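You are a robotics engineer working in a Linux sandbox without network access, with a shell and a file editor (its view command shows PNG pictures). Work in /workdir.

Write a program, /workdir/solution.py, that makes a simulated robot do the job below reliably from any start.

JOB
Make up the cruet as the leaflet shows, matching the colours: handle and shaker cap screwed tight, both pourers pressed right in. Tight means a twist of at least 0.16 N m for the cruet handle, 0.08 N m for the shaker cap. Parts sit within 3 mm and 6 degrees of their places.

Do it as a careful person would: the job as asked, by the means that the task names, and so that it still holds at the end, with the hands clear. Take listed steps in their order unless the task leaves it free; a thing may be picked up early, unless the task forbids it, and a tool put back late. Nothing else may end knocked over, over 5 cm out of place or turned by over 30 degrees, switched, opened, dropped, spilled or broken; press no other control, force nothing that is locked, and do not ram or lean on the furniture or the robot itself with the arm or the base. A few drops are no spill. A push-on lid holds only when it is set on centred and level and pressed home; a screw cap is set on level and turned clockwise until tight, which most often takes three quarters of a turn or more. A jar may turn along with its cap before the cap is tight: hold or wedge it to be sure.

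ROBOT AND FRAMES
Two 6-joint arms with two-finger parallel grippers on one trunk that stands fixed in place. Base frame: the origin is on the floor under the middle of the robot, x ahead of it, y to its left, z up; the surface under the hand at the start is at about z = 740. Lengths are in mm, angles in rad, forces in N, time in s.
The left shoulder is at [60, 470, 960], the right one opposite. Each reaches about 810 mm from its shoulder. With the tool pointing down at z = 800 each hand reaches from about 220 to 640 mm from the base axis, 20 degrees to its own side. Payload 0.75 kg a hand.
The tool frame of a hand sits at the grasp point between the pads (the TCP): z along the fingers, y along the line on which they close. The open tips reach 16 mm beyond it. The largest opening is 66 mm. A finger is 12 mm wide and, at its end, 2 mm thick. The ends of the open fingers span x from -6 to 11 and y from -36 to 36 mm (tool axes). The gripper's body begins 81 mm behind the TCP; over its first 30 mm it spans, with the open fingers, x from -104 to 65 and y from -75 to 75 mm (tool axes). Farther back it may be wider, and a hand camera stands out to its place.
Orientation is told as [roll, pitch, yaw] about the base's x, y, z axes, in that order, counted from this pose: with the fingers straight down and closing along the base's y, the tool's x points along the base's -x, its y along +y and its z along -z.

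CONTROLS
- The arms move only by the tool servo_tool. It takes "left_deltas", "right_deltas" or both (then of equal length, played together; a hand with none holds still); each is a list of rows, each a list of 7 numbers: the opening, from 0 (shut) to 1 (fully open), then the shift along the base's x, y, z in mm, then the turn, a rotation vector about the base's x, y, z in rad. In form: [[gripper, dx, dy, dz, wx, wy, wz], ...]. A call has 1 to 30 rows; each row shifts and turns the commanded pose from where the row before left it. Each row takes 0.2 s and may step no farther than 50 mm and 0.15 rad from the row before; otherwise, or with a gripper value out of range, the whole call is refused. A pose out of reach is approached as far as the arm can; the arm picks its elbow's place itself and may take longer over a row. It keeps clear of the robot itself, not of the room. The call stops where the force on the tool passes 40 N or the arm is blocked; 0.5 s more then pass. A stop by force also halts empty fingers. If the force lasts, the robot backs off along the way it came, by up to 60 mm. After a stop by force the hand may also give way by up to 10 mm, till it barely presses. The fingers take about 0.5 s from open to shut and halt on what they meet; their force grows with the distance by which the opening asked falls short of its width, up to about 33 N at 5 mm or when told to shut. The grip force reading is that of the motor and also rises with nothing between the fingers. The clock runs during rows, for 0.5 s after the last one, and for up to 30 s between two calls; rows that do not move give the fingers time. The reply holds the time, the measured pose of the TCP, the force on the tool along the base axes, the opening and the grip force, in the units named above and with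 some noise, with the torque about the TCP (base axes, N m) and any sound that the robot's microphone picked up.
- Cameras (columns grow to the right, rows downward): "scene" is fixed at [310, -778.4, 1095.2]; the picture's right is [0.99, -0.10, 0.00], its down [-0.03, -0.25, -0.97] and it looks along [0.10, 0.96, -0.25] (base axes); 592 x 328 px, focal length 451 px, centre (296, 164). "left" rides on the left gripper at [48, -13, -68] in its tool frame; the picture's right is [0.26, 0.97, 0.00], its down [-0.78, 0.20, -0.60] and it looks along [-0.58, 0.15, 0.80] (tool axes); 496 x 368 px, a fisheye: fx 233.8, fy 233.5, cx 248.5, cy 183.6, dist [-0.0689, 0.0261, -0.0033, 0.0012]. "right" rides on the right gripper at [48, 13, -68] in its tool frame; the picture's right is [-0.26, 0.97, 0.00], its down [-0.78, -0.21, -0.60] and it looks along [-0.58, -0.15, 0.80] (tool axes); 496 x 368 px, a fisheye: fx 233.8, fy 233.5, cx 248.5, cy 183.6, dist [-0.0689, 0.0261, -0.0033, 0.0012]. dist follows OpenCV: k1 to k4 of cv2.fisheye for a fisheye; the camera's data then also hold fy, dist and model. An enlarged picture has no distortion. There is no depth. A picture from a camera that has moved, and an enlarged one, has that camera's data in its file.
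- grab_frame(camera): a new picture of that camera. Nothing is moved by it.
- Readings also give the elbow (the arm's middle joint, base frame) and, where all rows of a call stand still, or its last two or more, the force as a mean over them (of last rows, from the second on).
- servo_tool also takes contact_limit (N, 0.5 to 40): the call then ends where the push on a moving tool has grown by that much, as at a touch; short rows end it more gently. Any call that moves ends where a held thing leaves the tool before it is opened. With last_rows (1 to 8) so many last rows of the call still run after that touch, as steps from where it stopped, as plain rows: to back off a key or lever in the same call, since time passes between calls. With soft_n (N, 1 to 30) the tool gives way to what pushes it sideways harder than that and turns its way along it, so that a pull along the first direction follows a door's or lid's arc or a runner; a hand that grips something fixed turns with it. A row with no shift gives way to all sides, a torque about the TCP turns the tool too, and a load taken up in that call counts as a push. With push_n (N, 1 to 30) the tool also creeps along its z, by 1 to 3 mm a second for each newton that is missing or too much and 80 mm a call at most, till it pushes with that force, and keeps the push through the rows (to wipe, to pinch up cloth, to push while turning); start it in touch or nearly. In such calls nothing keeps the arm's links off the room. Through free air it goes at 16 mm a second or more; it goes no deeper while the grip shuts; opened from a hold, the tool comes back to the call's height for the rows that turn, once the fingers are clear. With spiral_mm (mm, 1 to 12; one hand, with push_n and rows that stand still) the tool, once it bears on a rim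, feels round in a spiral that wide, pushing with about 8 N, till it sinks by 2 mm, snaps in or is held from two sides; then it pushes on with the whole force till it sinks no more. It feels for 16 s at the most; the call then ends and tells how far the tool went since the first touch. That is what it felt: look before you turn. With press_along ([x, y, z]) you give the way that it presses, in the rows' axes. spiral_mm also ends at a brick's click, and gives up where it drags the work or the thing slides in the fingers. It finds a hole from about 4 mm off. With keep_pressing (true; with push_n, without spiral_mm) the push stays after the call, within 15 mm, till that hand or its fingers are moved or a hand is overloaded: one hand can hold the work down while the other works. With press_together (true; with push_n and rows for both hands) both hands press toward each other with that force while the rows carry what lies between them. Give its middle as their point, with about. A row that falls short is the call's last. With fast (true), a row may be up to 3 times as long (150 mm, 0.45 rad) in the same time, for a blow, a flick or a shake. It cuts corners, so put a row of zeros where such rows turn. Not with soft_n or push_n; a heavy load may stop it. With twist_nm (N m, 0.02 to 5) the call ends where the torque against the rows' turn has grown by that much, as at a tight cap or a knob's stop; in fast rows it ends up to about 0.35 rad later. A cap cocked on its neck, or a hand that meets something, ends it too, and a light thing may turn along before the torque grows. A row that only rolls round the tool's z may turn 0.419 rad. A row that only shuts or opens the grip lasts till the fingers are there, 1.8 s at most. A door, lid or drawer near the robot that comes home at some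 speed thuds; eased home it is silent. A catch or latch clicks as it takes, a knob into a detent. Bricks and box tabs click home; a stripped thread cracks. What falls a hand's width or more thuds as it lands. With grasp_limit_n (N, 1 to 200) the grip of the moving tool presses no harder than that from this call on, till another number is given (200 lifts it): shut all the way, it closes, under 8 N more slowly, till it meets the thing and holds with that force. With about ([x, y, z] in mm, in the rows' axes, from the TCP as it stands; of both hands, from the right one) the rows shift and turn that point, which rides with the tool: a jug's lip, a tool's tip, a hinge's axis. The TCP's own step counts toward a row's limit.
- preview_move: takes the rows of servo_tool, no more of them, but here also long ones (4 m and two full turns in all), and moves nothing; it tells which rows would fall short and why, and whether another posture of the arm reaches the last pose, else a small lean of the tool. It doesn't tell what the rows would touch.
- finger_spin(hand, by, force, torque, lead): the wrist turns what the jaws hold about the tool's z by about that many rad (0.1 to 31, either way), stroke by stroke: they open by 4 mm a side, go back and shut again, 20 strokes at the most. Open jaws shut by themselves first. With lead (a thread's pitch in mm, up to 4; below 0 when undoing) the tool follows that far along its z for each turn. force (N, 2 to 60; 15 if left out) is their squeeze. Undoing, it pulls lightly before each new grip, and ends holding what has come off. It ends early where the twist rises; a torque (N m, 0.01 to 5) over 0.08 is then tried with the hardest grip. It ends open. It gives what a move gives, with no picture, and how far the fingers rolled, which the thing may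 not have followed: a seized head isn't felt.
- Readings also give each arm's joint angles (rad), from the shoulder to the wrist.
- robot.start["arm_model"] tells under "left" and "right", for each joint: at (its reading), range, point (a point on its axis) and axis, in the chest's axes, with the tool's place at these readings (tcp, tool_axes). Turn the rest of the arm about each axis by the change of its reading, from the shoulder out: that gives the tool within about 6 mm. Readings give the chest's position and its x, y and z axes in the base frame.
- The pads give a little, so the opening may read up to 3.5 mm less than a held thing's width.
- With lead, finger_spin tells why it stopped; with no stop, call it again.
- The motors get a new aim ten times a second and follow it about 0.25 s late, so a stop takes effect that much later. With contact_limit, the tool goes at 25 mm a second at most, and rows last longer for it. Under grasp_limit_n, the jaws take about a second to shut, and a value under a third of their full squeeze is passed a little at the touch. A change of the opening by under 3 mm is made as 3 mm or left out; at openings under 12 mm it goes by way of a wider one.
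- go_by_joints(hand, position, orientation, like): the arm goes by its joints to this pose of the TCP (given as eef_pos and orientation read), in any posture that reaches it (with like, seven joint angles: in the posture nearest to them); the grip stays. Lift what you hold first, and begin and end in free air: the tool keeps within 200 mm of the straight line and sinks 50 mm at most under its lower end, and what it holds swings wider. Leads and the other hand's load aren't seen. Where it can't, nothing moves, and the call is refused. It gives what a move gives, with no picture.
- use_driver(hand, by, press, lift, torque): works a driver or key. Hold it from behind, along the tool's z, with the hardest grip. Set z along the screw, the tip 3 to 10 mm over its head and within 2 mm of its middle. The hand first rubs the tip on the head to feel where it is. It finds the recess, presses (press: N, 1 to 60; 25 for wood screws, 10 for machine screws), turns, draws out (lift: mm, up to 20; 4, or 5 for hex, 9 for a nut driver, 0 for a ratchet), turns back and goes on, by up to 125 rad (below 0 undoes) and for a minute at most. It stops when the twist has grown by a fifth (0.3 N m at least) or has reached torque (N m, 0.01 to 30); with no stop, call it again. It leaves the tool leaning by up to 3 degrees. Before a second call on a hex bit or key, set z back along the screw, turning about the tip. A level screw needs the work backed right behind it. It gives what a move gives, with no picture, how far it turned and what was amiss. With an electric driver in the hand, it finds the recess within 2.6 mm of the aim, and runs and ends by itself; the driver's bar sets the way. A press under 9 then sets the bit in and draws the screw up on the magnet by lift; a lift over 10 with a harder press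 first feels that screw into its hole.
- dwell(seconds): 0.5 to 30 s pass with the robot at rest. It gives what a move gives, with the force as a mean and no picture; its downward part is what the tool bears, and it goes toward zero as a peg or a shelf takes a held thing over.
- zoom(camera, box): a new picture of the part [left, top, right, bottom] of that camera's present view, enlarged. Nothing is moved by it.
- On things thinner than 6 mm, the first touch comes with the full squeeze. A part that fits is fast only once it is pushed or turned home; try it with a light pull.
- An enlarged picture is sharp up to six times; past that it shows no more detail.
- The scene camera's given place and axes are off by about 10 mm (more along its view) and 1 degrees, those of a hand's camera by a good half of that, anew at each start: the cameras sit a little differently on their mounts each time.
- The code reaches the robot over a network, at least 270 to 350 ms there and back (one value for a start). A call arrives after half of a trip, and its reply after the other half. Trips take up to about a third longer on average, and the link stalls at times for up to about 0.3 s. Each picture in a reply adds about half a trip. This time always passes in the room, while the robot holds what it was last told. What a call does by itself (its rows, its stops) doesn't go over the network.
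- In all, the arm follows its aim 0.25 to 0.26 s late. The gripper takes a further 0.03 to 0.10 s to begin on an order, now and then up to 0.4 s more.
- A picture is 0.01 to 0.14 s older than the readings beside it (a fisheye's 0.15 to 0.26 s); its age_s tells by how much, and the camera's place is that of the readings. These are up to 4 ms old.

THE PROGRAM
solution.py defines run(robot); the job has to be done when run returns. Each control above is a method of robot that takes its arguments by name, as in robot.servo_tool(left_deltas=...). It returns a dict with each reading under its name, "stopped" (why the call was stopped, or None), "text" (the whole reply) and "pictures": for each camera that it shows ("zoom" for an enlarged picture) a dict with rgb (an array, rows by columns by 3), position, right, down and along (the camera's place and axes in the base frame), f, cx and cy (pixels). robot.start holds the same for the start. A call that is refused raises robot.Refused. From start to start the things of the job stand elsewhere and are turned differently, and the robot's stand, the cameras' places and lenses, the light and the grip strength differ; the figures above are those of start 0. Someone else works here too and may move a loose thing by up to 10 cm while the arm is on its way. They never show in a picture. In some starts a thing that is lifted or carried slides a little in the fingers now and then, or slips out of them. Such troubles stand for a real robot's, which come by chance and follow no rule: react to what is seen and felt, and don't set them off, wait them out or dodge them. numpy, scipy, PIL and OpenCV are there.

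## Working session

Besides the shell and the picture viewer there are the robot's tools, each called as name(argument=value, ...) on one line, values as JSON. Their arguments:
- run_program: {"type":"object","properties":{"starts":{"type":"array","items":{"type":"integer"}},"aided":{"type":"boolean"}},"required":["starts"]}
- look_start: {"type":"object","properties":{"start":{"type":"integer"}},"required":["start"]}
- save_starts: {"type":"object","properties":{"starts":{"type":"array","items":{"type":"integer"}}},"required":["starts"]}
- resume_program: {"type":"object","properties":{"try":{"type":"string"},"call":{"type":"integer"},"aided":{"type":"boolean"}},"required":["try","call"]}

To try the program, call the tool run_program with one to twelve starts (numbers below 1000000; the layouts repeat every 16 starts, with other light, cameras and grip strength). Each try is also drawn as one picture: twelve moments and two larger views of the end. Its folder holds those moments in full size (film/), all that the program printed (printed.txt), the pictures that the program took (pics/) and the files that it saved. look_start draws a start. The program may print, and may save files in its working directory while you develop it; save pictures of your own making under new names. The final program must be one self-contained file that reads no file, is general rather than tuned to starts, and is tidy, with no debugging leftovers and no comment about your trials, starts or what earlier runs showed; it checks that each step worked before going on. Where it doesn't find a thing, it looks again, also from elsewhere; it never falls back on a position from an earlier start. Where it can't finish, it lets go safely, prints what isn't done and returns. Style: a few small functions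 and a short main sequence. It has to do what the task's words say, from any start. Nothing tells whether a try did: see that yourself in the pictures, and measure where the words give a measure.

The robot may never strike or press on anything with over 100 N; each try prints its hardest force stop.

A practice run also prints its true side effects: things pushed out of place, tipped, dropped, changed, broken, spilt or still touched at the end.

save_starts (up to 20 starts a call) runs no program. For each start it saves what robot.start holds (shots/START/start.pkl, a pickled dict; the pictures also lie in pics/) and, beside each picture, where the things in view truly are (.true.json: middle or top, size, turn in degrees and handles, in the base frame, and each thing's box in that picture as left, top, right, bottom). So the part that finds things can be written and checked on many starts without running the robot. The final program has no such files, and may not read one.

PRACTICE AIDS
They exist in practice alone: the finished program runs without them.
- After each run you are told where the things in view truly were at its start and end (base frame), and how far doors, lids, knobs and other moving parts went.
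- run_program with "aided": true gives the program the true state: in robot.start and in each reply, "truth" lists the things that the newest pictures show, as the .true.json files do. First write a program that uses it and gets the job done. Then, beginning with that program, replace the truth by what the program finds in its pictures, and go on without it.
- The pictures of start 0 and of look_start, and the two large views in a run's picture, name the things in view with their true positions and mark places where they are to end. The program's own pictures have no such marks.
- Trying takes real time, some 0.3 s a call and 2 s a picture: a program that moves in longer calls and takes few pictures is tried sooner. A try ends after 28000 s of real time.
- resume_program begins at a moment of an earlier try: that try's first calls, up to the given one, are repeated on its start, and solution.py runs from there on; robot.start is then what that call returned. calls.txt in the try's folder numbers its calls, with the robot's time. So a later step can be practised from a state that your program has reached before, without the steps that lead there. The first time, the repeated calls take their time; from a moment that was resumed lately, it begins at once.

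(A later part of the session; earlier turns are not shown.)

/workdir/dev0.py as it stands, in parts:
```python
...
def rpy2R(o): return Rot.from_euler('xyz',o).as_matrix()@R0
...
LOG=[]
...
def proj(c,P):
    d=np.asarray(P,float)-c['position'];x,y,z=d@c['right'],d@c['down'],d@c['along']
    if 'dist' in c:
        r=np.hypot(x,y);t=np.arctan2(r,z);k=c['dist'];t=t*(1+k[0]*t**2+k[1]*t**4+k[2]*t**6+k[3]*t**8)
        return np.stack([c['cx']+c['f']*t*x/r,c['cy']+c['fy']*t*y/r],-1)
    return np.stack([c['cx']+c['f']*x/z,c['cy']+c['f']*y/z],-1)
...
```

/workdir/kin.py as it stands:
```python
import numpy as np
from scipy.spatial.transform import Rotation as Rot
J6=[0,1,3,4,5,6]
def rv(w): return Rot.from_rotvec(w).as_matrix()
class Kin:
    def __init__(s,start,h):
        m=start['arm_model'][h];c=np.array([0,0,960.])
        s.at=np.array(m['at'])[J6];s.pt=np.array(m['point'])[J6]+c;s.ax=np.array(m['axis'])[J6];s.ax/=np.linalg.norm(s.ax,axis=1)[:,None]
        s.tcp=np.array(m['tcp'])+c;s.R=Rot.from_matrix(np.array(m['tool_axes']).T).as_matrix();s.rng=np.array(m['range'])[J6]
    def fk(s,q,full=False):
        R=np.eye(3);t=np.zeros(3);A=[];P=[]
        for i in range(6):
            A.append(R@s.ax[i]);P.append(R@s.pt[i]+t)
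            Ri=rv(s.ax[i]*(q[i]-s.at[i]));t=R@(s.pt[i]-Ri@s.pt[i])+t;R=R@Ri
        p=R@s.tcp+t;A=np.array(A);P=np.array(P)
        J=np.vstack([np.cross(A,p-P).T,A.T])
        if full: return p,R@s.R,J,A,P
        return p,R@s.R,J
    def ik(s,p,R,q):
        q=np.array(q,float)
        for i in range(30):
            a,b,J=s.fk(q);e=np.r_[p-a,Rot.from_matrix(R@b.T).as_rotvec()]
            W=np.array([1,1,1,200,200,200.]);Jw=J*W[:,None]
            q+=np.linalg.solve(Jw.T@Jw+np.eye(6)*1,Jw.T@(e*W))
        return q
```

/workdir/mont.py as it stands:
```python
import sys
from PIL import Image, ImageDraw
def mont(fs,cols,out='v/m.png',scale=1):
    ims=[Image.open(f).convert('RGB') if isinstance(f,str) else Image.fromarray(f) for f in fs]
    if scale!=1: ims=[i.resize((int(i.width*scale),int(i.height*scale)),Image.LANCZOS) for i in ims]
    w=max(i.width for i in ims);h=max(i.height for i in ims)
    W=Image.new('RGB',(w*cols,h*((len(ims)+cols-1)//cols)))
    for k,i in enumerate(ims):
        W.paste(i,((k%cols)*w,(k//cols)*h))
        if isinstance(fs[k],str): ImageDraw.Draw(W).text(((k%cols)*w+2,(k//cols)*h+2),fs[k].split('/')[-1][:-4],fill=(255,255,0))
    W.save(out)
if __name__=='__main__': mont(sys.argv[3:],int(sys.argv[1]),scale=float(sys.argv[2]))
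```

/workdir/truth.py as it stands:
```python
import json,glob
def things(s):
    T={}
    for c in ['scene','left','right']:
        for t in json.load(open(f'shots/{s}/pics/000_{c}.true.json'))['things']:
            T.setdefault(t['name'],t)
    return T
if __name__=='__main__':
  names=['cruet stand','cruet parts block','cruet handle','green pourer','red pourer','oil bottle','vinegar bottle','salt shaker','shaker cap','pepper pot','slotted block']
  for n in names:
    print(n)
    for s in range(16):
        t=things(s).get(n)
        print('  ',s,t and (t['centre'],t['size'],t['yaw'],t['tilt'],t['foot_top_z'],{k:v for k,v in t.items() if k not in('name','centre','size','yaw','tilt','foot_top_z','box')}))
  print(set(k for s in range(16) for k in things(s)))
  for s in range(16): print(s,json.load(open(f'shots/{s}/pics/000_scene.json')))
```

run_program(starts=[4])

```text
start 4: the program ran to its end; ended at 76 s after 50 calls; force stops 0; side effects: none; picture: runs/007_start4/film.png
truly, at the start (base frame, mm): cruet stand middle [440.0, 23.0, 756.0], turned -87.0 degrees; oil bottle middle [488.0, 221.0, 793.0], turned -74.0 degrees; vinegar bottle middle [481.0, -196.0, 793.0], turned -173.0 degrees; salt shaker middle [314.0, 85.0, 767.0], turned -75.0 degrees; pepper pot middle [395.0, -189.0, 769.0], turned -67.0 degrees; cruet handle middle [542.0, 76.0, 753.0], turned -87.0 degrees; green pourer middle [613.0, 145.0, 751.0], turned -145.0 degrees; red pourer middle [622.0, -95.0, 751.0], turned -82.0 degrees; shaker cap middle [333.0, 186.0, 747.0], turned 107.0 degrees; burner bar middle [583.0, -258.0, 775.0], turned -90.0 degrees; burner bar middle [583.0, -292.0, 775.0], turned -90.0 degrees; burner bar middle [583.0, -326.0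, 775.0], turned -90.0 degrees; slotted block middle [583.0, -292.0, 751.0], turned -90.0 degrees; cruet parts block middle [599.0, 1.0, 751.0], turned -91.0 degrees; thumb nut middle [698.0, -275.0, 747.0], turned 90.0 degrees; thumb nut middle [698.0, -335.0, 747.0], turned 90.0 degrees
truly, at the end (base frame, mm): cruet stand middle [440.0, 23.0, 756.0], turned -87.0 degrees; oil bottle middle [488.0, 221.0, 793.0], turned -74.0 degrees; vinegar bottle middle [481.0, -196.0, 793.0], turned -173.0 degrees; salt shaker middle [314.0, 85.0, 767.0], turned -75.0 degrees; pepper pot middle [395.0, -189.0, 769.0], turned -67.0 degrees; cruet handle middle [542.0, 76.0, 753.0], turned -87.0 degrees; green pourer middle [613.0, 145.0, 751.0], turned -145.0 degrees; red pourer middle [622.0, -95.0, 751.0], turned -82.0 degrees; shaker cap middle [333.0, 186.0, 747.0], turned 107.0 degrees; cruet parts block middle [599.0, 1.0, 751.0], turned -91.0 degrees; burner bar middle [583.0, -258.0, 775.0], turned -90.0 degrees; burner bar middle [583.0, -292.0, 775.0], turned -90.0 degrees; burner bar middle [583.0, -326.0, 775.0], turned -90.0 degrees; slotted block middle [583.0, -292.0, 751.0], turned -90.0 degrees; cruet leaflet middle [792.0, 28.0, 873.0], turned -85.0 degrees; thumb nut middle [698.0, -275.0, 747.0], turned 90.0 degrees
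```

```bash
cd /workdir; cat > an2.py <<'E'
import pickle,numpy as np,sys
from kin import *
np.set_printoptions(precision=1,suppress=True,linewidth=200)
run=sys.argv[1]
st=pickle.load(open(run+'/start.pkl','rb'));LOG=pickle.load(open(run+'/log.pkl','rb'))
h='left';K=Kin(st,h);q0=None
for e in LOG:
    r=e[4];q=np.array(r[h+'_joint angles'])[J6]
    qc=K.ik(e[2],e[3],q)
    if q0 is None:q0=qc
    print(r['t'],round((qc-q0)[0]*1000),((q-q0)*1000).round().astype(int),'err',((qc-q)*1000).round().astype(int),'F',r[h+'_contact_force'],r[h+'_ft_torque'])
E
python3 an2.py $(ls -d runs/* | tail -1)
```

```text
2.7 0 [-10  -6   1  25   3 -16] err [ 10   6  -1 -25  -3  16] F [-0.7, 1.1, 1.2] [0.08, 0.1, 0.09]
3.7 10 [ -3   3   8  38  12 -25] err [ 13   7   2 -28  -2  35] F [0.9, -0.6, 1.7] [-0.01, -0.12, -0.06]
4.7 20 [  7  12  22  45  15 -14] err [ 13   8  -2 -25   5  34] F [0.6, 0.3, 2.3] [0.0, -0.12, -0.07]
5.8 30 [16 18 38 55 20 -6] err [ 14  12  -8 -25  10  36] F [1.3, -0.5, 2.3] [0.0, -0.13, -0.12]
6.8 40 [26 31 43 66 34  8] err [ 14   9  -3 -26   6  32] F [0.3, 0.3, 2.3] [-0.04, -0.07, -0.04]
7.8 35 [26 32 43 66 36  8] err [  9   3  -8 -31  -1  27] F [-1.0, -0.3, 1.2] [0.07, 0.02, 0.0]
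8.9 30 [26 32 43 55 33  8] err [  4  -2 -13 -25  -3  22] F [-2.1, 2.2, -1.8] [-0.02, -0.04, 0.04]
9.9 25 [25 32 40 52 27  5] err [  0  -7 -15 -27  -2  20] F [-2.5, 2.9, -0.3] [-0.01, 0.11, 0.08]
11.2 20 [21 31 34 46 17  1] err [ -1 -11 -14 -26   3  19] F [-1.8, 0.8, -3.1] [-0.08, -0.01, 0.11]
12.2 15 [14 31 28 43 12 -4] err [  1 -16 -13 -28   3  19] F [3.0, -3.9, -2.2] [0.05, 0.1, 0.15]
13.2 10 [ 9 29 26 39  8 -9] err [  1 -19 -16 -29   2  19] F [0.8, -2.4, -2.6] [0.03, 0.14, 0.12]
14.2 5 [  2  27  15  38   8 -18] err [  3 -22 -10 -33  -3  23] F [0.3, -2.1, -3.7] [-0.04, 0.11, 0.06]
15.4 0 [  0  20  14  27   3 -20] err [  0 -20 -14 -27  -3  20] F [0.7, -1.1, -2.9] [0.06, 0.08, 0.08]
16.5 -5 [ -5  17   5  22  -1 -27] err [  0 -22 -10 -27  -4  22] F [1.4, -2.8, -3.7] [0.02, 0.11, 0.04]
17.5 -10 [-14  12   1  29  -8 -42] err [  4 -22 -11 -39  -2  32] F [-0.4, -0.8, -3.1] [0.06, 0.08, 0.04]
18.5 -15 [-17   8  -7  22 -11 -44] err [  2 -23  -8 -37  -4  29] F [-0.1, -1.4, -3.8] [0.0, 0.06, 0.08]
19.5 -20 [-21   3 -11  15 -16 -46] err [  1 -23  -9 -35  -4  26] F [0.1, -0.8, -3.8] [-0.01, 0.11, 0.09]
20.5 -25 [-24  -2 -13   8 -22 -49] err [ -1 -23 -12 -33  -3  24] F [0.3, -1.5, -3.9] [0.03, 0.15, 0.08]
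21.6 -30 [-31  -8 -18   5 -27 -56] err [  1 -22 -12 -35  -3  26] F [1.0, -2.0, -3.8] [-0.01, 0.13, 0.08]
22.6 -40 [-40 -16 -28 -11 -37 -60] err [  0 -24 -12 -29  -3  20] F [0.7, -1.3, -3.6] [0.03, 0.15, 0.09]
23.6 -35 [-40 -18 -32   1 -32 -65] err [  5 -17  -3 -36  -3  30] F [-1.5, 0.2, -2.6] [-0.09, -0.06, 0.06]
24.6 -30 [-40 -18 -27   1 -36 -65] err [ 10 -12  -3 -31   6  35] F [2.5, -2.5, -0.9] [0.04, -0.09, -0.07]
25.6 -25 [-38 -18 -21   5 -30 -62] err [ 13  -7  -4 -30   5  37] F [4.7, -3.2, -0.2] [0.13, 0.02, -0.08]
26.7 -20 [-31 -18 -21   5 -22 -51] err [ 11  -2   1 -25   2  31] F [1.1, -0.1, 0.5] [-0.06, -0.13, -0.08]
27.7 -15 [-28 -18 -11  11 -22 -48] err [ 13   3  -4 -26   7  33] F [2.4, -2.1, 1.5] [0.14, 0.0, -0.1]
28.7 -10 [-22 -16  -7  15 -16 -39] err [ 12   6  -3 -25   6  29] F [0.2, 0.4, 2.6] [-0.01, -0.05, -0.07]
29.7 -5 [-19 -11  -4  22  -8 -35] err [ 14   6  -1 -27   3  30] F [1.1, -0.4, 2.4] [0.13, -0.03, -0.13]
30.7 0 [-12  -4   0  29   1 -30] err [ 12   4   0 -29  -1  30] F [-0.9, 1.8, 1.7] [0.03, -0.13, -0.11]
31.8 5 [ -7  -1   7  31   1 -21] err [ 12   6  -2 -26   4  26] F [1.7, -0.9, 2.6] [0.08, 0.04, -0.09]
32.8 10 [ -3   5  10  38  12 -18] err [ 13   5   0 -28  -2  28] F [-1.2, 2.6, 1.5] [-0.04, -0.11, -0.06]
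33.8 15 [  0   8  15  46  13 -18] err [ 15   7   0 -31   2  33] F [-0.1, 0.4, 2.5] [0.06, 0.03, 0.06]
34.8 20 [ 9 12 22 39 15 -2] err [ 11   8  -2 -19   5  22] F [1.1, -0.1, 1.7] [-0.06, -0.08, -0.01]
35.8 25 [14 17 29 46 20  1] err [ 11   8  -4 -21   5  24] F [0.8, -0.2, 3.3] [0.04, 0.03, -0.01]
37.1 30 [18 20 36 52 27  1] err [ 12  10  -6 -22   3  29] F [0.1, 0.6, 2.2] [-0.06, -0.01, -0.06]
39.9 30 [19 22 36 52 29  5] err [ 11   8  -6 -22   1  25] F [0.8, 2.9, 2.0] [-0.07, -0.05, -0.02]
42.7 30 [19 22 38 52 29  5] err [ 11   8  -8 -22   1  25] F [-1.0, 0.2, 1.2] [-0.08, -0.05, -0.07]
45.5 30 [19 22 38 52 29  5] err [ 11   8  -8 -22   1  25] F [-1.2, 2.4, 1.9] [-0.04, -0.05, -0.05]
48.3 30 [21 24 38 52 29  5] err [  9   6  -8 -22   1  25] F [-0.5, 1.1, 1.4] [-0.03, -0.06, -0.08]
50.0 -40 [-42 -15 -34  -2 -32 -67] err [  2 -25  -6 -38  -8  27] F [1.8, -1.1, -3.5] [-0.07, 0.09, 0.1]
52.8 -40 [-43 -15 -39  -2 -32 -69] err [  3 -25  -1 -38  -8  29] F [0.1, -0.7, -2.7] [-0.11, 0.02, 0.06]
55.6 -40 [-43 -16 -39  -2 -32 -69] err [  3 -24  -1 -38  -8  29] F [0.4, -1.5, -2.9] [-0.09, 0.05, 0.1]
56.8 0 [-12  -4  -4  27   1 -37] err [ 12   4   4 -27  -1  37] F [0.3, 1.8, 1.6] [-0.01, -0.13, -0.09]
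59.6 0 [-12  -4  -2  27   1 -35] err [ 12   4   2 -27  -1  35] F [0.3, 0.3, 1.8] [0.0, -0.11, -0.09]
62.5 0 [-12  -4   0  27   1 -34] err [ 12   4   0 -27  -1  34] F [-0.3, 0.6, 1.3] [-0.03, -0.1, -0.11]
63.7 40 [30 31 43 59 36  6] err [ 10   9  -3 -19   4  34] F [1.5, 1.3, 2.5] [0.01, -0.09, -0.12]
66.5 40 [30 32 43 59 36  8] err [ 10   8  -3 -19   4  32] F [0.4, -0.4, 1.5] [0.01, -0.08, -0.1]
69.3 40 [30 32 45 59 36  8] err [ 10   8  -5 -19   4  32] F [0.7, 0.2, 2.1] [-0.01, -0.08, -0.06]
70.5 0 [ -3  22  14  34   3 -27] err [  3 -22 -14 -34  -3  27] F [0.7, -2.2, -3.3] [0.01, 0.14, 0.13]
73.4 0 [ -3  22  10  34   3 -27] err [  3 -22 -10 -34  -3  27] F [0.4, -1.4, -4.1] [-0.06, 0.12, 0.11]
76.2 0 [ -3  20  10  34   3 -28] err [  3 -20 -10 -34  -3  28] F [2.0, -1.8, -2.9] [-0.03, 0.08, 0.13]
```

```bash
cd /workdir; cat > meas.py <<'E'
import numpy as np, cv2, pickle, json
from scipy.spatial.transform import Rotation as Rot
from scipy.optimize import least_squares
from scipy.ndimage import map_coordinates
def rv(w): return Rot.from_rotvec(w).as_matrix()
def project(c,R,t,P):
    d=(P-t)@R;x,y,z=d[...,0],d[...,1],d[...,2]
    if 'dist' in c:
        r=np.hypot(x,y)+1e-9;a=np.arctan2(r,z);k=c['dist'];a=a*(1+k[0]*a**2+k[1]*a**4+k[2]*a**6+k[3]*a**8)
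        return np.stack([c['cx']+c['f']*a*x/r,c['cy']+c['fy']*a*y/r],-1)
    return np.stack([c['cx']+c['f']*x/z,c['cy']+c['f']*y/z],-1)
def campose(c): return Rot.from_matrix(np.stack([c['right'],c['down'],c['along']],1)).as_matrix(),np.array(c['position'],float)
def edges(prof,M,o,eye,n=48):
    """returns descriptors: (segment index, fraction, angle, kind)"""
    prof=np.array(prof,float);e=np.linalg.solve(M,eye-o);er=np.hypot(*e[:2]);a0=np.arctan2(e[1],e[0])
    seg=np.diff(prof,axis=0);nr,nz=seg[:,1],-seg[:,0];a=np.arange(n)*2*np.pi/n
    fac=nr[:,None]*(er*np.cos(a)-prof[:-1,:1])+(nz*(e[2]-prof[:-1,1]))[:,None]>0
    D=[]
    for i in range(1,len(prof)-1):
        ang=np.abs(np.arctan2(nr[i-1]*nz[i]-nz[i-1]*nr[i],nr[i-1]*nr[i]+nz[i-1]*nz[i]))
        for k in range(n):
            if fac[i-1,k]!=fac[i,k]: D.append((i,0,a[k]+a0,0))
            elif fac[i,k] and (ang>.9 or ang<1e-6): D.append((i,0,a[k]+a0,1))
    for i in range(len(seg)):
        if abs(nr[i])<1e-6: continue
        c=(nr[i]*prof[i,0]-nz[i]*(e[2]-prof[i,1]))/(nr[i]*er)
        m=int(np.hypot(*seg[i])/2.5)
        if abs(c)<1 and nr[i]>0:
            for f in (np.arange(m)+.5)/max(m,1):
                for s in(1,-1): D.append((i,f,a0+s*np.arccos(c),2))
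    return np.array(D)
def pts(prof,M,o,D,eps=0):
    prof=np.array(prof,float);i=D[:,0].astype(int);f=D[:,1]+eps*(D[:,3]==2);a=D[:,2]+eps*(D[:,3]!=2)
    rz=prof[i]+(prof[i+1]-prof[i])*f[:,None]
    return np.stack([rz[:,0]*np.cos(a),rz[:,0]*np.sin(a),rz[:,1]],1)@M.T+o
def hidden(P,eye,bodies):
    h=np.zeros(len(P),bool)
    for prof,M,o in bodies:
        prof=np.array(prof,float);S=np.zeros((int(prof[:,1].max()*4)+12,int(prof[:,0].max()*4)+8),np.uint8)
        cv2.fillPoly(S,[np.round(prof*4+[0,4]).astype(np.int32)],1)
        S=cv2.erode(S,np.ones((5,5),np.uint8),borderValue=1) if True else S
        S[:,0]=S[:,3];S[:,1]=S[:,3];S[:,2]=S[:,3]
        Mi=np.linalg.inv(M);p=(P-o)@Mi.T;e=Mi@(eye-o);d=e-p;d/=np.linalg.norm(d,axis=1)[:,None]
        c=np.array([0,0,prof[:,1].max()/2]);rad=np.hypot(prof[:,0].max(),c[2]);t0=((c-p)*d).sum(1)
        t=np.maximum(t0[:,None]+np.linspace(-rad,rad,120),0);q=p[:,None]+d[:,None]*t[...,None]
        h|=(map_coordinates(S,[q[...,2]*4+4,np.hypot(q[...,0],q[...,1])*4],order=0)>0).any(1)
    return h
def feat(c):
    if 'F' not in c:
        f=np.sqrt(c['rgb'].astype(np.float32)/255+.02);m=f.mean(2,keepdims=True)
        c['F']=cv2.GaussianBlur(m+2.5*(f-m),(0,0),.7)
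    return c['F']
def search(c,u,nrm,W):
    s=np.arange(-W-1,W+1.01,.5);tan=nrm[:,::-1]*[1,-1];F=feat(c);I=0
    for k in(-1.5,0,1.5):
        q=(u[:,None]+nrm[:,None]*s[:,None]+tan[:,None]*k-OFF).astype(np.float32)
        I=I+cv2.remap(F,q[...,0],q[...,1],cv2.INTER_LINEAR,borderMode=cv2.BORDER_REPLICATE)/3
    g=np.linalg.norm(I[:,2:]-I[:,:-2],axis=2);s=s[1:-1]
    pk=(g[:,1:-1]>=g[:,2:])&(g[:,1:-1]>g[:,:-2])
    sc=np.sqrt(g[:,1:-1])*pk*np.exp(-.5*(s[1:-1]/(W*.7))**2);k=sc.argmax(1)+1;r=np.arange(len(k))
    a,b,cc=g[r,k-1],g[r,k],g[r,k+1];d=s[k]+.25*(a-cc)/np.minimum(a-2*b+cc,-1e-6)
    return np.clip(d,-W,W),np.clip(b/.05,0,1)*(sc.max(1)>0)
OFF=0.5
def solve(model,x0,sig,Ws,draw=None):
    """model(x)-> list of (cam,R,t,bodies)"""
    x=np.array(x0,float);x0=x.copy();sig=np.array(sig,float)
    for W in Ws:
        C=[]
        for c,R,t,B in model(x):
            Ds=[edges(p,M,o,t) for p,M,o in B];P=np.vstack([pts(*b,D) for b,D in zip(B,Ds)]);P2=np.vstack([pts(*b,D,1e-3) for b,D in zip(B,Ds)])
            u=project(c,R,t,P);tn=project(c,R,t,P2)-u;nrm=tn[:,::-1]*[1,-1];nrm/=np.linalg.norm(nrm,axis=1)[:,None]+1e-12
            H,Wd=c['rgb'].shape[:2];ok=(u>3).all(1)&(u<[Wd-3,H-3]).all(1)&((P-t)@R[:,2]>0)
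            if 'mask' in c: ok[ok]&=~c['mask'][u[ok,1].astype(int),u[ok,0].astype(int)]
            if ok.any(): ok[ok]&=~hidden(P[ok],t,B)
            d=np.zeros(len(u));w=np.zeros(len(u))
            if ok.any(): d[ok],w[ok]=search(c,u[ok],nrm[ok],W)
            C.append((Ds,u+nrm*d[:,None],nrm,w*ok,ok))
        def res(x):
            out=[]
            for (c,R,t,B),(Ds,u,nrm,w,ok) in zip(model(x),C):
                P=np.vstack([pts(*b,D) for b,D in zip(B,Ds)])[ok];out.append(((project(c,R,t,P)-u[ok])*nrm[ok]).sum(1))
            return np.concatenate(out)
        w0=np.concatenate([c[3][c[4]] for c in C]);r=res(x);J=np.stack([(res(x+np.eye(len(x))[i]*sig[i]*1e-3)-r)/1e-3 for i in range(len(x))],1)
        dx=np.zeros(len(x))
        for it in range(8):
            e=r+J@dx;w=w0/(1+(e/(W/4))**2)**2*(4/W)**2
            dx=-np.linalg.solve(J.T@(J*w[:,None])+np.eye(len(x)),J.T@(w*r)+(x-x0)/sig)
        x=x+dx*sig
    e=r+J@dx
    ims=[]
    if draw:
        for (c,R,t,B),(Ds,u,nrm,w,ok) in zip(model(x),C):
            im=cv2.resize((255*(c['rgb']/255)**.7).astype(np.uint8),None,fx=draw,fy=draw,interpolation=cv2.INTER_CUBIC)
            v=project(c,R,t,np.vstack([pts(*b,D) for b,D in zip(B,Ds)]))
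            for a,b in zip(v[ok],u[ok]): cv2.circle(im,tuple(((a-OFF+.5)*draw).astype(int)),1,(255,255,0) if np.linalg.norm(a-b)<1.2 else (255,0,255),-1)
            ims.append(im)
    return x,np.mean((np.abs(e)<1)*w0),np.median(np.abs(e)),ims
def Rz(d): return rv([0,0,np.radians(d)])
D0=dict(a=95,b=80,t=12,rb=58,ro=28,ri=25,rh=18,wb=52,wo=22,wi=19,wh=18,kb=52,ko=20,ki=17,kh=18,wr=8,wz=3,sr=3,
 b1=66,b2=86,br=12,bi=6.5,l0=30,l1=46, s1=44,s2=15,s3=12, p1=52,p2=11, c1=9,c2=13,c3=10, h0=7.5,h1=18,h2=23,h3=5,h4=136,h5=141,h6=156,h7=11,h8=16, q0=6.5,q1=15,q2=26,q3=11.5,q4=3.3)
def stand(d,o,yaw):
    M=Rz(yaw);o=np.array(o,float);ring=lambda ri,ro,h:[(ri,0),(ro,0),(ro,h),(ri,h),(ri,0),(0,0)]
    at=lambda x,y:o+M@[x,y,d['t']]
    return [([(0,0),(d['b'],0),(d['b'],d['t']-1.5),(d['b']-.5,d['t']-.5),(d['b']-1.5,d['t']),(0,d['t'])],M@np.diag([d['a']/d['b'],1,1]),o),
      (ring(d['ri'],d['ro'],d['rh']),M,at(d['rb'],0)),(ring(d['ri'],d['ro'],d['rh']),M,at(-d['rb'],0)),
      (ring(d['wi'],d['wo'],d['wh']),M,at(0,-d['wb'])),(ring(d['ki'],d['ko'],d['kh']),M,at(0,d['kb'])),
      ([(0,0),(d['wr'],0),(d['wr'],d['wz']),(d['sr'],d['wz']),(d['sr'],32-d['t']),(0,32-d['t'])],M,at(0,0))]
def profs(d):
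    bot=[(0,0),(24,0),(24,d['l0']),(24,d['l1']),(24,d['b1']),(d['br'],d['b2']),(d['br'],106),(d['bi'],106),(d['bi'],80),(0,80)]
    pou=[(0,0),(d['q0'],0),(d['q0'],d['q1']),(d['q3'],d['q1']),(d['q3'],d['q2']),(d['q3']-3,d['q2']+2),(d['q4'],d['q2']+2),(d['q4'],45),(0,45)]
    return {'oil bottle':bot,'vinegar bottle':bot,'salt shaker':[(0,0),(18,0),(18,d['s1']),(d['s2'],d['s1']),(d['s2'],54),(d['s3'],54),(d['s3'],5),(0,5)],
     'pepper pot':[(0,0),(16,0),(16,d['p1']),(d['p2'],58),(0,58)],'shaker cap':[(0,0),(18.5,0),(18.5,d['c1']),(d['c3'],d['c2']),(0,15)],
     'cruet handle':[(0,0),(d['h0'],0),(d['h0'],d['h1']),(d['h3'],d['h2']),(d['h3'],d['h4']),(d['h7'],d['h4']),(d['h8'],d['h5']),(d['h8'],d['h6']),(d['h7'],162),(0,162)],'red pourer':pou,'green pourer':pou}
def bodies(d,t,dx=(0,0,0)):
    c=np.array(t['centre'],float)
    if t['name']=='cruet stand': return stand(d,[c[0]+dx[0],c[1]+dx[1],740],t['yaw']+dx[2])
    P=profs(d)
    if t['name'] not in P: return []
    M=Rz(t['yaw']+dx[2])@rv([np.radians(t['tilt']),0,0]);h=t['size'][2]
    o=c-M[:,2]*h/2+[dx[0],dx[1],0]
    if t['tilt']==0:o[2]=t['foot_top_z'][0]
    if t['tilt'] and 'pourer' in t['name']: o[2]=751.5
    return [(P[t['name']],M,o)]
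E
cat > an3.py <<'E'
from meas import *
from mont import mont
import sys
np.set_printoptions(precision=2,suppress=True,linewidth=200)
runs=['runs/005_start0','runs/006_start4','runs/006_start14']
from truth import things
data=[]
for run in runs:
    L=pickle.load(open(run+'/log.pkl','rb'));T=things(int(run.split('start')[1]))
    cams=[e[2]['pictures']['zoom'] for e in L if e[0]=='zoom' and e[1]=='scene'][:8 if run[-1]=='0' else 9]
    T=[t for t in T.values() if bodies(D0,t) and t['tilt']==0]
    data.append((cams,T))
def camx(c,x):
    R,t=campose(c);t2=t+x[3:6];piv=np.array([450,50,780.])
    Q=rv(x[:3]);return Q@R,piv+Q@(t2-piv)
X=[]
for cams,T in data:
    # coarse: shift search
    def m(x): return [(c,*camx(c,x),[b for t in T for b in bodies(D0,t)]) for c in cams]
    c=cams[0];best=[]
    for sx in range(-60,61,20):
      for sy in range(-60,61,20):
        R,t=campose(c);k=850/c['f'];x0=np.r_[0,0,0,(R[:,0]*sx+R[:,1]*sy)*k]
        x,q,md,_=solve(lambda x:[(c,*camx(c,x),bodies(D0,T[0]))],x0,[.02]*3+[15]*3,[16,8,4]);best.append((q,x))
    q,x=max(best,key=lambda a:a[0]);print(q,x)
    x,q,md,ims=solve(m,x,[.02]*3+[15]*3,[16,12,8,8,4]);print(x,q,md);X.append(x)
keys=list(D0);n=len(keys)
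def model(x):
    d=dict(zip(keys,x[:n]));out=[];k=n
    for cams,T in data:
        xc=x[k:k+6];k+=6;B=[]
        for t in T: B+=bodies(d,t,x[k:k+3]);k+=3
        out+=[(c,*camx(c,xc),B) for c in cams]
    return out
x0=list(D0.values());sig=[2]*n
for (cams,T),xc in zip(data,X): x0+=list(xc)+[0]*3*len(T);sig+=[.02]*3+[15]*3+[.1,.1,.3]*len(T)
x,q,md,ims=solve(model,x0,sig,[10,8,8,6,4,4,3],draw=1.25);print(q,md)
print({k:round(v,2) for k,v in zip(keys,map(float,x))})
mont([ims[i] for i in(0,1,3,4,5,7,17,24)],2)
E
time python3 an3.py
```

```text
0.4917671208051925 [ -0.01  -0.    -0.   -11.53 -12.04  11.26]
[-0.    0.    0.   -8.88  1.84  5.85] 0.40794240342875066 1.0375953106460982
0.4714618620790646 [ -0.02  -0.02  -0.02   6.94 -14.01 -10.88]
[ -0.01  -0.01  -0.     8.75  -1.98 -16.38] 0.4286862852176834 1.0267010535891097
0.471351800291769 [ -0.03  -0.    -0.   -10.68 -14.93  -8.21]
[ -0.03   0.     0.01  -2.82  -6.99 -14.24] 0.41976086834842574 1.0199505203250416
0.754134367510031 0.2585581535574827
{'a': 94.68, 'b': 79.79, 't': 13.85, 'rb': 57.98, 'ro': 27.97, 'ri': 25.96, 'rh': 18.05, 'wb': 50.11, 'wo': 22.1, 'wi': 20.08, 'wh': 18.13, 'kb': 50.15, 'ko': 19.91, 'ki': 19.95, 'kh': 17.99, 'wr': 8.94, 'wz': 3.99, 'sr': 1.83, 'b1': 67.8, 'b2': 88.07, 'br': 12.49, 'bi': 7.91, 'l0': 29.22, 'l1': 44.51, 's1': 45.84, 's2': 14.09, 's3': 11.32, 'p1': 50.63, 'p2': 11.5, 'c1': 11.87, 'c2': 15.0, 'c3': 13.72, 'h0': 7.08, 'h1': 17.52, 'h2': 22.79, 'h3': 4.85, 'h4': 135.2, 'h5': 141.01, 'h6': 156.5, 'h7': 10.81, 'h8': 15.83, 'q0': 2.83, 'q1': 15.08, 'q2': 25.99, 'q3': 11.4, 'q4': 3.75}
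real	0m43.189s
user	0m43.430s
sys	0m0.847s
```

View /workdir/v/m.png

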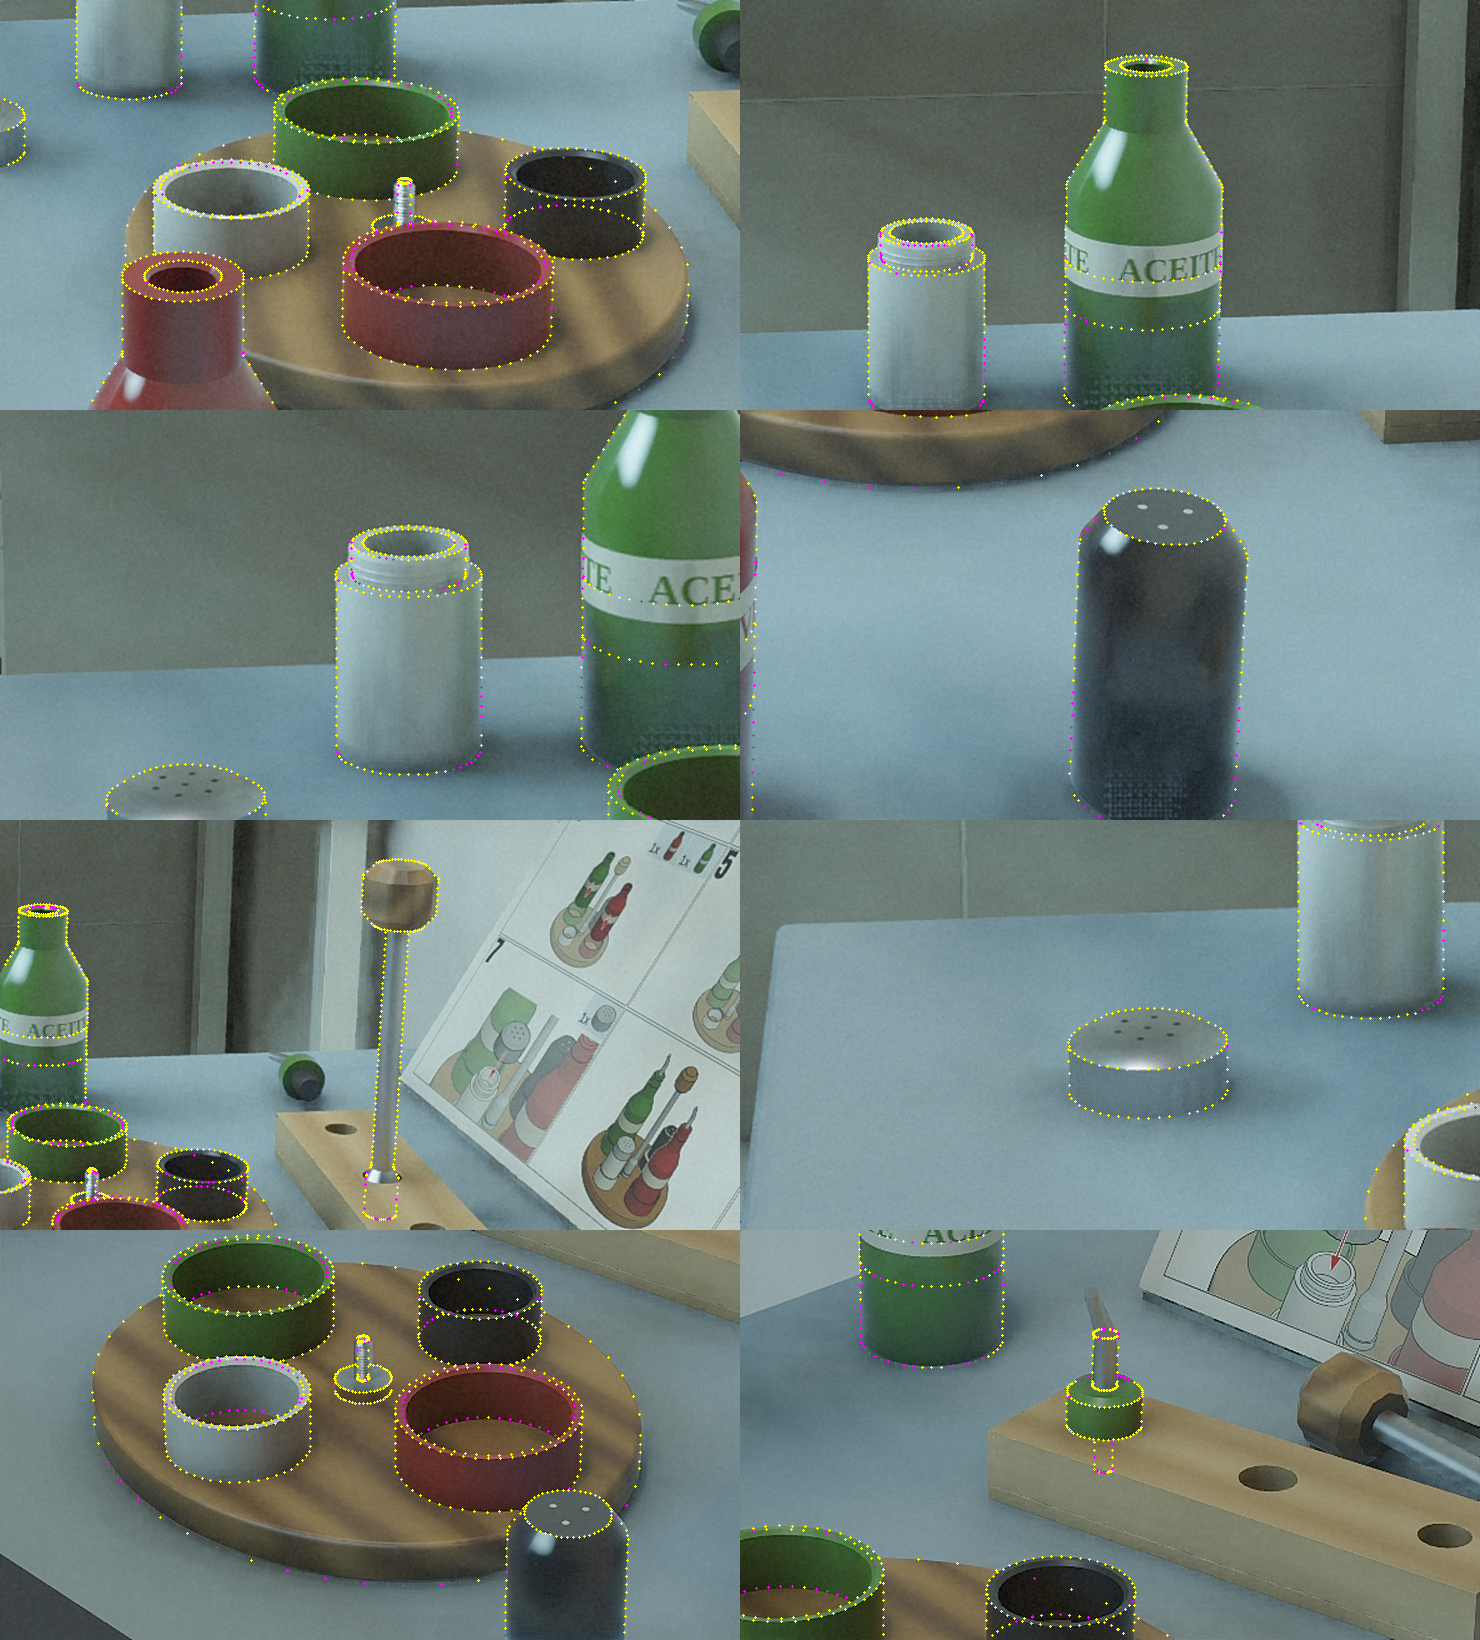

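```bash
cd /workdir; cat >> meas.py <<'E'
D0.update(t=14,ri=25.3,wb=50,kb=50,wi=19.5,ki=17.5,wr=9,wz=4,b1=68,b2=88,br=12.5,bi=7.8,l0=38,l1=54,s1=46,s2=14.7,s3=11.3,p1=51.5,p2=11.5,c1=12,c2=14.5,c3=12,h3=5,h4=135,h6=156.5,q0=7)
def stand(d,o,yaw):
    M=Rz(yaw);o=np.array(o,float);ring=lambda ri,ro,h:[(ri,0),(ro,0),(ro,h),(ri,h),(ri,0),(0,0)]
    at=lambda x,y:o+M@[x,y,d['t']]
    return [([(0,0),(78,0),(80,2.5),(80,11.5),(79.3,13.2),(77.5,14),(0,14)],M@np.diag([d['a']/d['b'],1,1]),o),
      (ring(d['ri'],d['ro'],d['rh']),M,at(d['rb'],0)),(ring(d['ri'],d['ro'],d['rh']),M,at(-d['rb'],0)),
      (ring(d['wi'],d['wo'],d['wh']),M,at(0,-d['wb'])),(ring(d['ki'],d['ko'],d['kh']),M,at(0,d['kb'])),
      ([(0,0),(d['wr'],0),(d['wr'],d['wz']),(d['sr'],d['wz']),(d['sr'],32-d['t']),(0,32-d['t'])],M,at(0,0))]
E
cat > an4.py <<'E'
from meas import *
from mont import mont
import sys
from truth import things
from dev0 import rpy2R
np.set_printoptions(precision=1,suppress=True,linewidth=200)
OUT=[]
for run in ['runs/006_start4','runs/006_start14']:
  L=pickle.load(open(run+'/log.pkl','rb'));T=things(int(run.split('start')[1]))
  T=[t for t in T.values() if bodies(D0,t) and t['tilt']==0 and 'pourer' not in t['name']];B=[b for t in T for b in bodies(D0,t)]
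  ims=[]
  for h in['left','right']:
    E=[e for e in L if e[0]=='pic' and e[1]==h];cs=[e[5]['pictures'][h] for e in E]
    mx=np.max([cv2.GaussianBlur(c['rgb'].max(2),(0,0),1) for c in cs],0);mask=cv2.dilate((mx<75).astype(np.uint8),np.ones((7,7)))>0
    for e,c in zip(E,cs):
        c['mask']=mask;R,t=campose(c);f=c['rgb'].astype(float)
        wood=(f[...,0]>f[...,2]*1.35)&(f[...,1]>f[...,2]*1.15)&(f[...,0]>f[...,1])&(f[...,0]>30)
        n,lab,st,cen=cv2.connectedComponentsWithStats(cv2.morphologyEx(wood.astype(np.uint8),cv2.MORPH_CLOSE,np.ones((9,9))));k=1+st[1:,4].argmax()
        u=project(c,R,t,B[0][2]+[0,0,14]);du=(st[k,:2]+st[k,2:4]/2-u)/234
        m=lambda x:[(c,rv(x[:3])@R,t+x[3:],B)]
        best=[]
        for ox,oy in[(0,0),(.03,0),(-.03,0),(0,.03),(0,-.03)]:
            x,q,md,im=solve(m,np.r_[R@[du[1]+oy,-du[0]+ox,0],0,0,0],[.05]*3+[15]*3,[12,8,6,4,3,2,2],draw=1);best.append((q,x,im[0]))
            if q>.72:break
        q,x,im=max(best,key=lambda a:a[0]);ims.append(im)
        r=e[4];Rt=rpy2R(r[h+'_orientation']);p=np.array(r[h+'_eef_pos'])
        dp=t+x[3:]+rv(x[:3])@(p-t)-p
        if run[-2:]=='t4': print(h,'q %.2f'%q,'rot base',np.degrees(x[:3]),'tool',np.degrees(Rt.T@x[:3]),'dcam',x[3:],'dtcp',dp,'ld',np.round(np.array(r[h+'_joint angles'])[[3,4,5]],1))
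        OUT.append((run,h,q,r,rv(x[:3])@R,t+x[3:],R,t,e[2],e[3]))
  mont(ims[:3]+ims[22:25],3)
pickle.dump(OUT,open('cal.pkl','wb'))
E
time python3 an4.py
```

```text
left q 0.76 rot base [-0.1 -0.4  0.4] tool [-0.  -0.4 -0.3] dcam [-2.4  5.9  3.4] dtcp [-1.9  6.1  3.7] ld [ 1.1 -0.   1.3]
left q 0.73 rot base [ 0.1 -0.6  0.6] tool [-0.6 -0.3 -0.4] dcam [-1.4  4.9  2.8] dtcp [-0.6  5.6  3.3] ld [ 1.8 -0.2  0.9]
left q 0.68 rot base [-0.4 -0.5  0.2] tool [ 0.  -0.6 -0.2] dcam [0.1 6.9 3.8] dtcp [0.8 6.6 4.3] ld [1.  0.  1.5]
left q 0.77 rot base [-0.3 -1.1  1. ] tool [-1.4 -0.2 -0.5] dcam [1.7 4.2 4.4] dtcp [3.8 4.2 4.9] ld [1.6 0.4 1.1]
left q 0.74 rot base [ 0.  -0.3  0.6] tool [-0.4 -0.2 -0.5] dcam [-1.3  6.1  2.6] dtcp [-0.7  6.7  2.9] ld [ 1.9 -0.3  0.7]
left q 0.79 rot base [ 0.  -1.3  0.9] tool [-1.5 -0.1 -0.6] dcam [-1.1  2.5  4.8] dtcp [1.1 2.8 5.3] ld [1.6 0.2 1.1]
left q 0.73 rot base [-0.2 -0.4  0.3] tool [-0.1 -0.5 -0.3] dcam [-0.8  6.9  3.2] dtcp [-0.2  6.9  3.6] ld [ 1.4 -0.   1.3]
left q 0.74 rot base [0.1 0.3 0.4] tool [-0.3  0.3 -0.3] dcam [-4.8  6.7  2.8] dtcp [-5.   7.3  2.3] ld [ 1.8 -0.6  0.9]
left q 0.69 rot base [-0.3 -0.7  0.3] tool [-0.3 -0.6 -0.3] dcam [0.2 5.9 3.3] dtcp [1.1 5.9 3.9] ld [1.2 0.  1.3]
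left q 0.75 rot base [-0.5  0.3  0.6] tool [ 0.2 -0.  -0.8] dcam [-0.7  8.9  1.9] dtcp [-0.5  9.3  1.8] ld [ 2.3 -0.7  0.4]
left q 0.73 rot base [-0.   0.4  0.3] tool [-0.1  0.4 -0.2] dcam [-6.1  6.8  1.6] dtcp [-6.3  7.2  1.1] ld [ 1.6 -0.8  1.1]
left q 0.74 rot base [-0.1 -0.6  0.9] tool [-0.9 -0.3 -0.6] dcam [1.1 5.  2.9] dtcp [2.5 5.6 3.5] ld [2.1 0.2 0.7]
left q 0.74 rot base [ 0.  -1.4  0.6] tool [-1.5 -0.  -0.4] dcam [0.2 1.4 5.3] dtcp [2.2 1.5 5.6] ld [1.1 0.1 1.5]
left q 0.79 rot base [0.1 0.2 0.2] tool [-0.1  0.2 -0.2] dcam [-2.8  4.6  5. ] dtcp [-3.1  4.9  4.8] ld [ 0.8 -0.   1.6]
left q 0.74 rot base [-0.3 -0.4  0.4] tool [-0.1 -0.5 -0.4] dcam [-0.1  6.6  3.3] dtcp [0.5 6.6 3.7] ld [1.3 0.  1.4]
left q 0.75 rot base [ 0.  -1.3  0.7] tool [-1.3 -0.3 -0.4] dcam [-1.2  3.1  3.4] dtcp [0.7 3.5 4.1] ld [1.5 0.1 1.1]
left q 0.78 rot base [0.1 0.3 0.3] tool [-0.1  0.3 -0.3] dcam [-3.7  6.5  4.5] dtcp [-4.   6.8  4.1] ld [ 1.3 -0.2  1.3]
left q 0.77 rot base [-0.1 -0.3  0.6] tool [-0.3 -0.2 -0.5] dcam [-1.8  6.   2.9] dtcp [-1.4  6.6  3.2] ld [ 1.9 -0.4  0.9]
left q 0.73 rot base [-0.  -0.6  0.4] tool [-0.4 -0.5 -0.4] dcam [-0.5  4.9  3.3] dtcp [0.4 5.2 3.8] ld [1.2 0.  1.5]
left q 0.74 rot base [-0.5 -1.1  1.1] tool [-1.6  0.2 -0.4] dcam [3.  3.1 5.4] dtcp [5.1 2.4 5.7] ld [1.4 0.5 1.2]
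left q 0.78 rot base [ 0.  -1.5  1. ] tool [-1.7 -0.1 -0.5] dcam [-1.1  3.4  5. ] dtcp [1.3 3.8 5.5] ld [1.6 0.3 1.1]
left q 0.77 rot base [ 0.1 -1.2  0.6] tool [-1.2 -0.5 -0.4] dcam [-0.8  3.5  3. ] dtcp [1.  4.  3.6] ld [1.4 0.1 1.3]
right q 0.53 rot base [ 1.4 -0.1  3.3] tool [-1.9 -0.7 -3. ] dcam [ 12.3 -14.   -1.5] dtcp [10.4 -9.5 -0.7] ld [ 1.4 -0.   1. ]
right q 0.76 rot base [-2.  -1.5  3.4] tool [-0.4  0.6 -4.1] dcam [ 4.8 -0.1  5.1] dtcp [1.5 2.1 4.1] ld [2.3 0.3 0.2]
right q 0.48 rot base [ 3.1 -2.8  2.9] tool [ 1.5 -2.3 -4.3] dcam [ -0.   -8.9 -10.9] dtcp [-2.2 -7.3 -7. ] ld [1.3 0.6 1.2]
right q 0.78 rot base [-1.4 -1.2  3.5] tool [-0.7  1.3 -3.7] dcam [5.8 2.5 4.3] dtcp [2.  2.5 2.8] ld [1.8 0.6 0.8]
right q 0.77 rot base [-1.7 -1.7  3.3] tool [ 0.6  1.1 -3.9] dcam [ 5.4 -1.1  2.6] dtcp [3.2 0.3 2.2] ld [1.9 0.5 0.7]
right q 0.39 rot base [-0.9 -3.1  2.8] tool [ 2.   1.  -3.6] dcam [-2.7  4.1 17.3] dtcp [-3.3  3.8 16.8] ld [1.4 0.3 1. ]
right q 0.78 rot base [-2.  -1.5  3. ] tool [ 1.3  0.7 -3.6] dcam [ 7.  -0.1  4.1] dtcp [5.8 0.6 3.6] ld [ 1.6 -0.   1. ]
right q 0.78 rot base [-1.7 -1.   3. ] tool [-0.1  1.7 -3.2] dcam [6.5 3.6 6. ] dtcp [3.9 2.6 4.3] ld [1.4 0.2 1.1]
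right q 0.57 rot base [ 1.9 -0.8  3.2] tool [-0.4 -2.2 -3. ] dcam [  8.1 -10.2  -6.1] dtcp [ 5.1 -7.4 -3.6] ld [1.5 0.2 0.9]
right q 0.75 rot base [-1.8 -0.8  2.5] tool [ 0.   1.9 -2.5] dcam [5.2 6.2 5.9] dtcp [3.6 4.2 4.2] ld [0.7 0.1 1.6]
right q 0.75 rot base [-1.6 -0.9  2.7] tool [ 1.9  0.1 -2.7] dcam [ 7.  -2.2  2.4] dtcp [ 7.4 -2.   2.7] ld [0.8 0.  1.6]
right q 0.80 rot base [-1.8 -0.7  3.4] tool [ 0.6  1.4 -3.6] dcam [9.4 1.9 4.7] dtcp [7.1 1.8 3.4] ld [1.2 0.  1.2]
right q 0.77 rot base [-1.8 -1.2  2.5] tool [ 0.8  1.8 -2.7] dcam [5.6 3.8 5.9] dtcp [4.3 2.6 4.4] ld [0.9 0.1 1.5]
right q 0.72 rot base [-1.5 -1.2  2.7] tool [ 1.9 -0.4 -2.7] dcam [ 6.1 -3.7  2. ] dtcp [ 7.1 -3.2  2.7] ld [0.7 0.  1.6]
right q 0.75 rot base [-1.8 -1.7  2.9] tool [ 0.7 -0.5 -3.7] dcam [ 6.8 -4.1  4. ] dtcp [ 6.  -1.6  5. ] ld [ 1.8 -0.5  0.7]
right q 0.78 rot base [-1.3 -0.8  2.7] tool [ 1.5  0.4 -2.7] dcam [ 8.4 -2.2  2.8] dtcp [ 8.2 -1.8  2.8] ld [0.6 0.  1.6]
right q 0.75 rot base [-1.6 -1.3  3. ] tool [ 0.8  1.3 -3.3] dcam [6.3 1.8 4.2] dtcp [4.4 1.6 3.1] ld [1.3 0.2 1.1]
right q 0.77 rot base [-2.1 -1.6  2.7] tool [ 1.3 -1.  -3.5] dcam [ 4.7 -4.7  3.2] dtcp [ 5.8 -3.1  5. ] ld [ 1.6 -0.3  0.9]
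right q 0.81 rot base [-1.7 -0.9  2.9] tool [ 0.3  1.8 -3. ] dcam [6.4 4.6 5. ] dtcp [4.4 3.2 3.4] ld [1.  0.1 1.3]
right q 0.77 rot base [-2.  -1.6  2.9] tool [ 1.3 -0.2 -3.6] dcam [ 6.4 -3.4  3.3] dtcp [ 6.3 -1.8  4.1] ld [ 1.6 -0.2  0.8]
right q 0.80 rot base [-1.7 -1.1  2.7] tool [ 1.8  0.  -2.8] dcam [ 7.3 -2.5  2.7] dtcp [ 7.6 -1.9  3.2] ld [ 1.  -0.   1.5]
right q 0.79 rot base [-1.9 -1.4  2.3] tool [ 1.7 -0.9 -2.8] dcam [ 5.2 -3.9  3.8] dtcp [ 6.4 -3.1  5.3] ld [ 0.9 -0.2  1.5]
real	3m41.399s
user	3m36.962s
sys	0m3.434s
```

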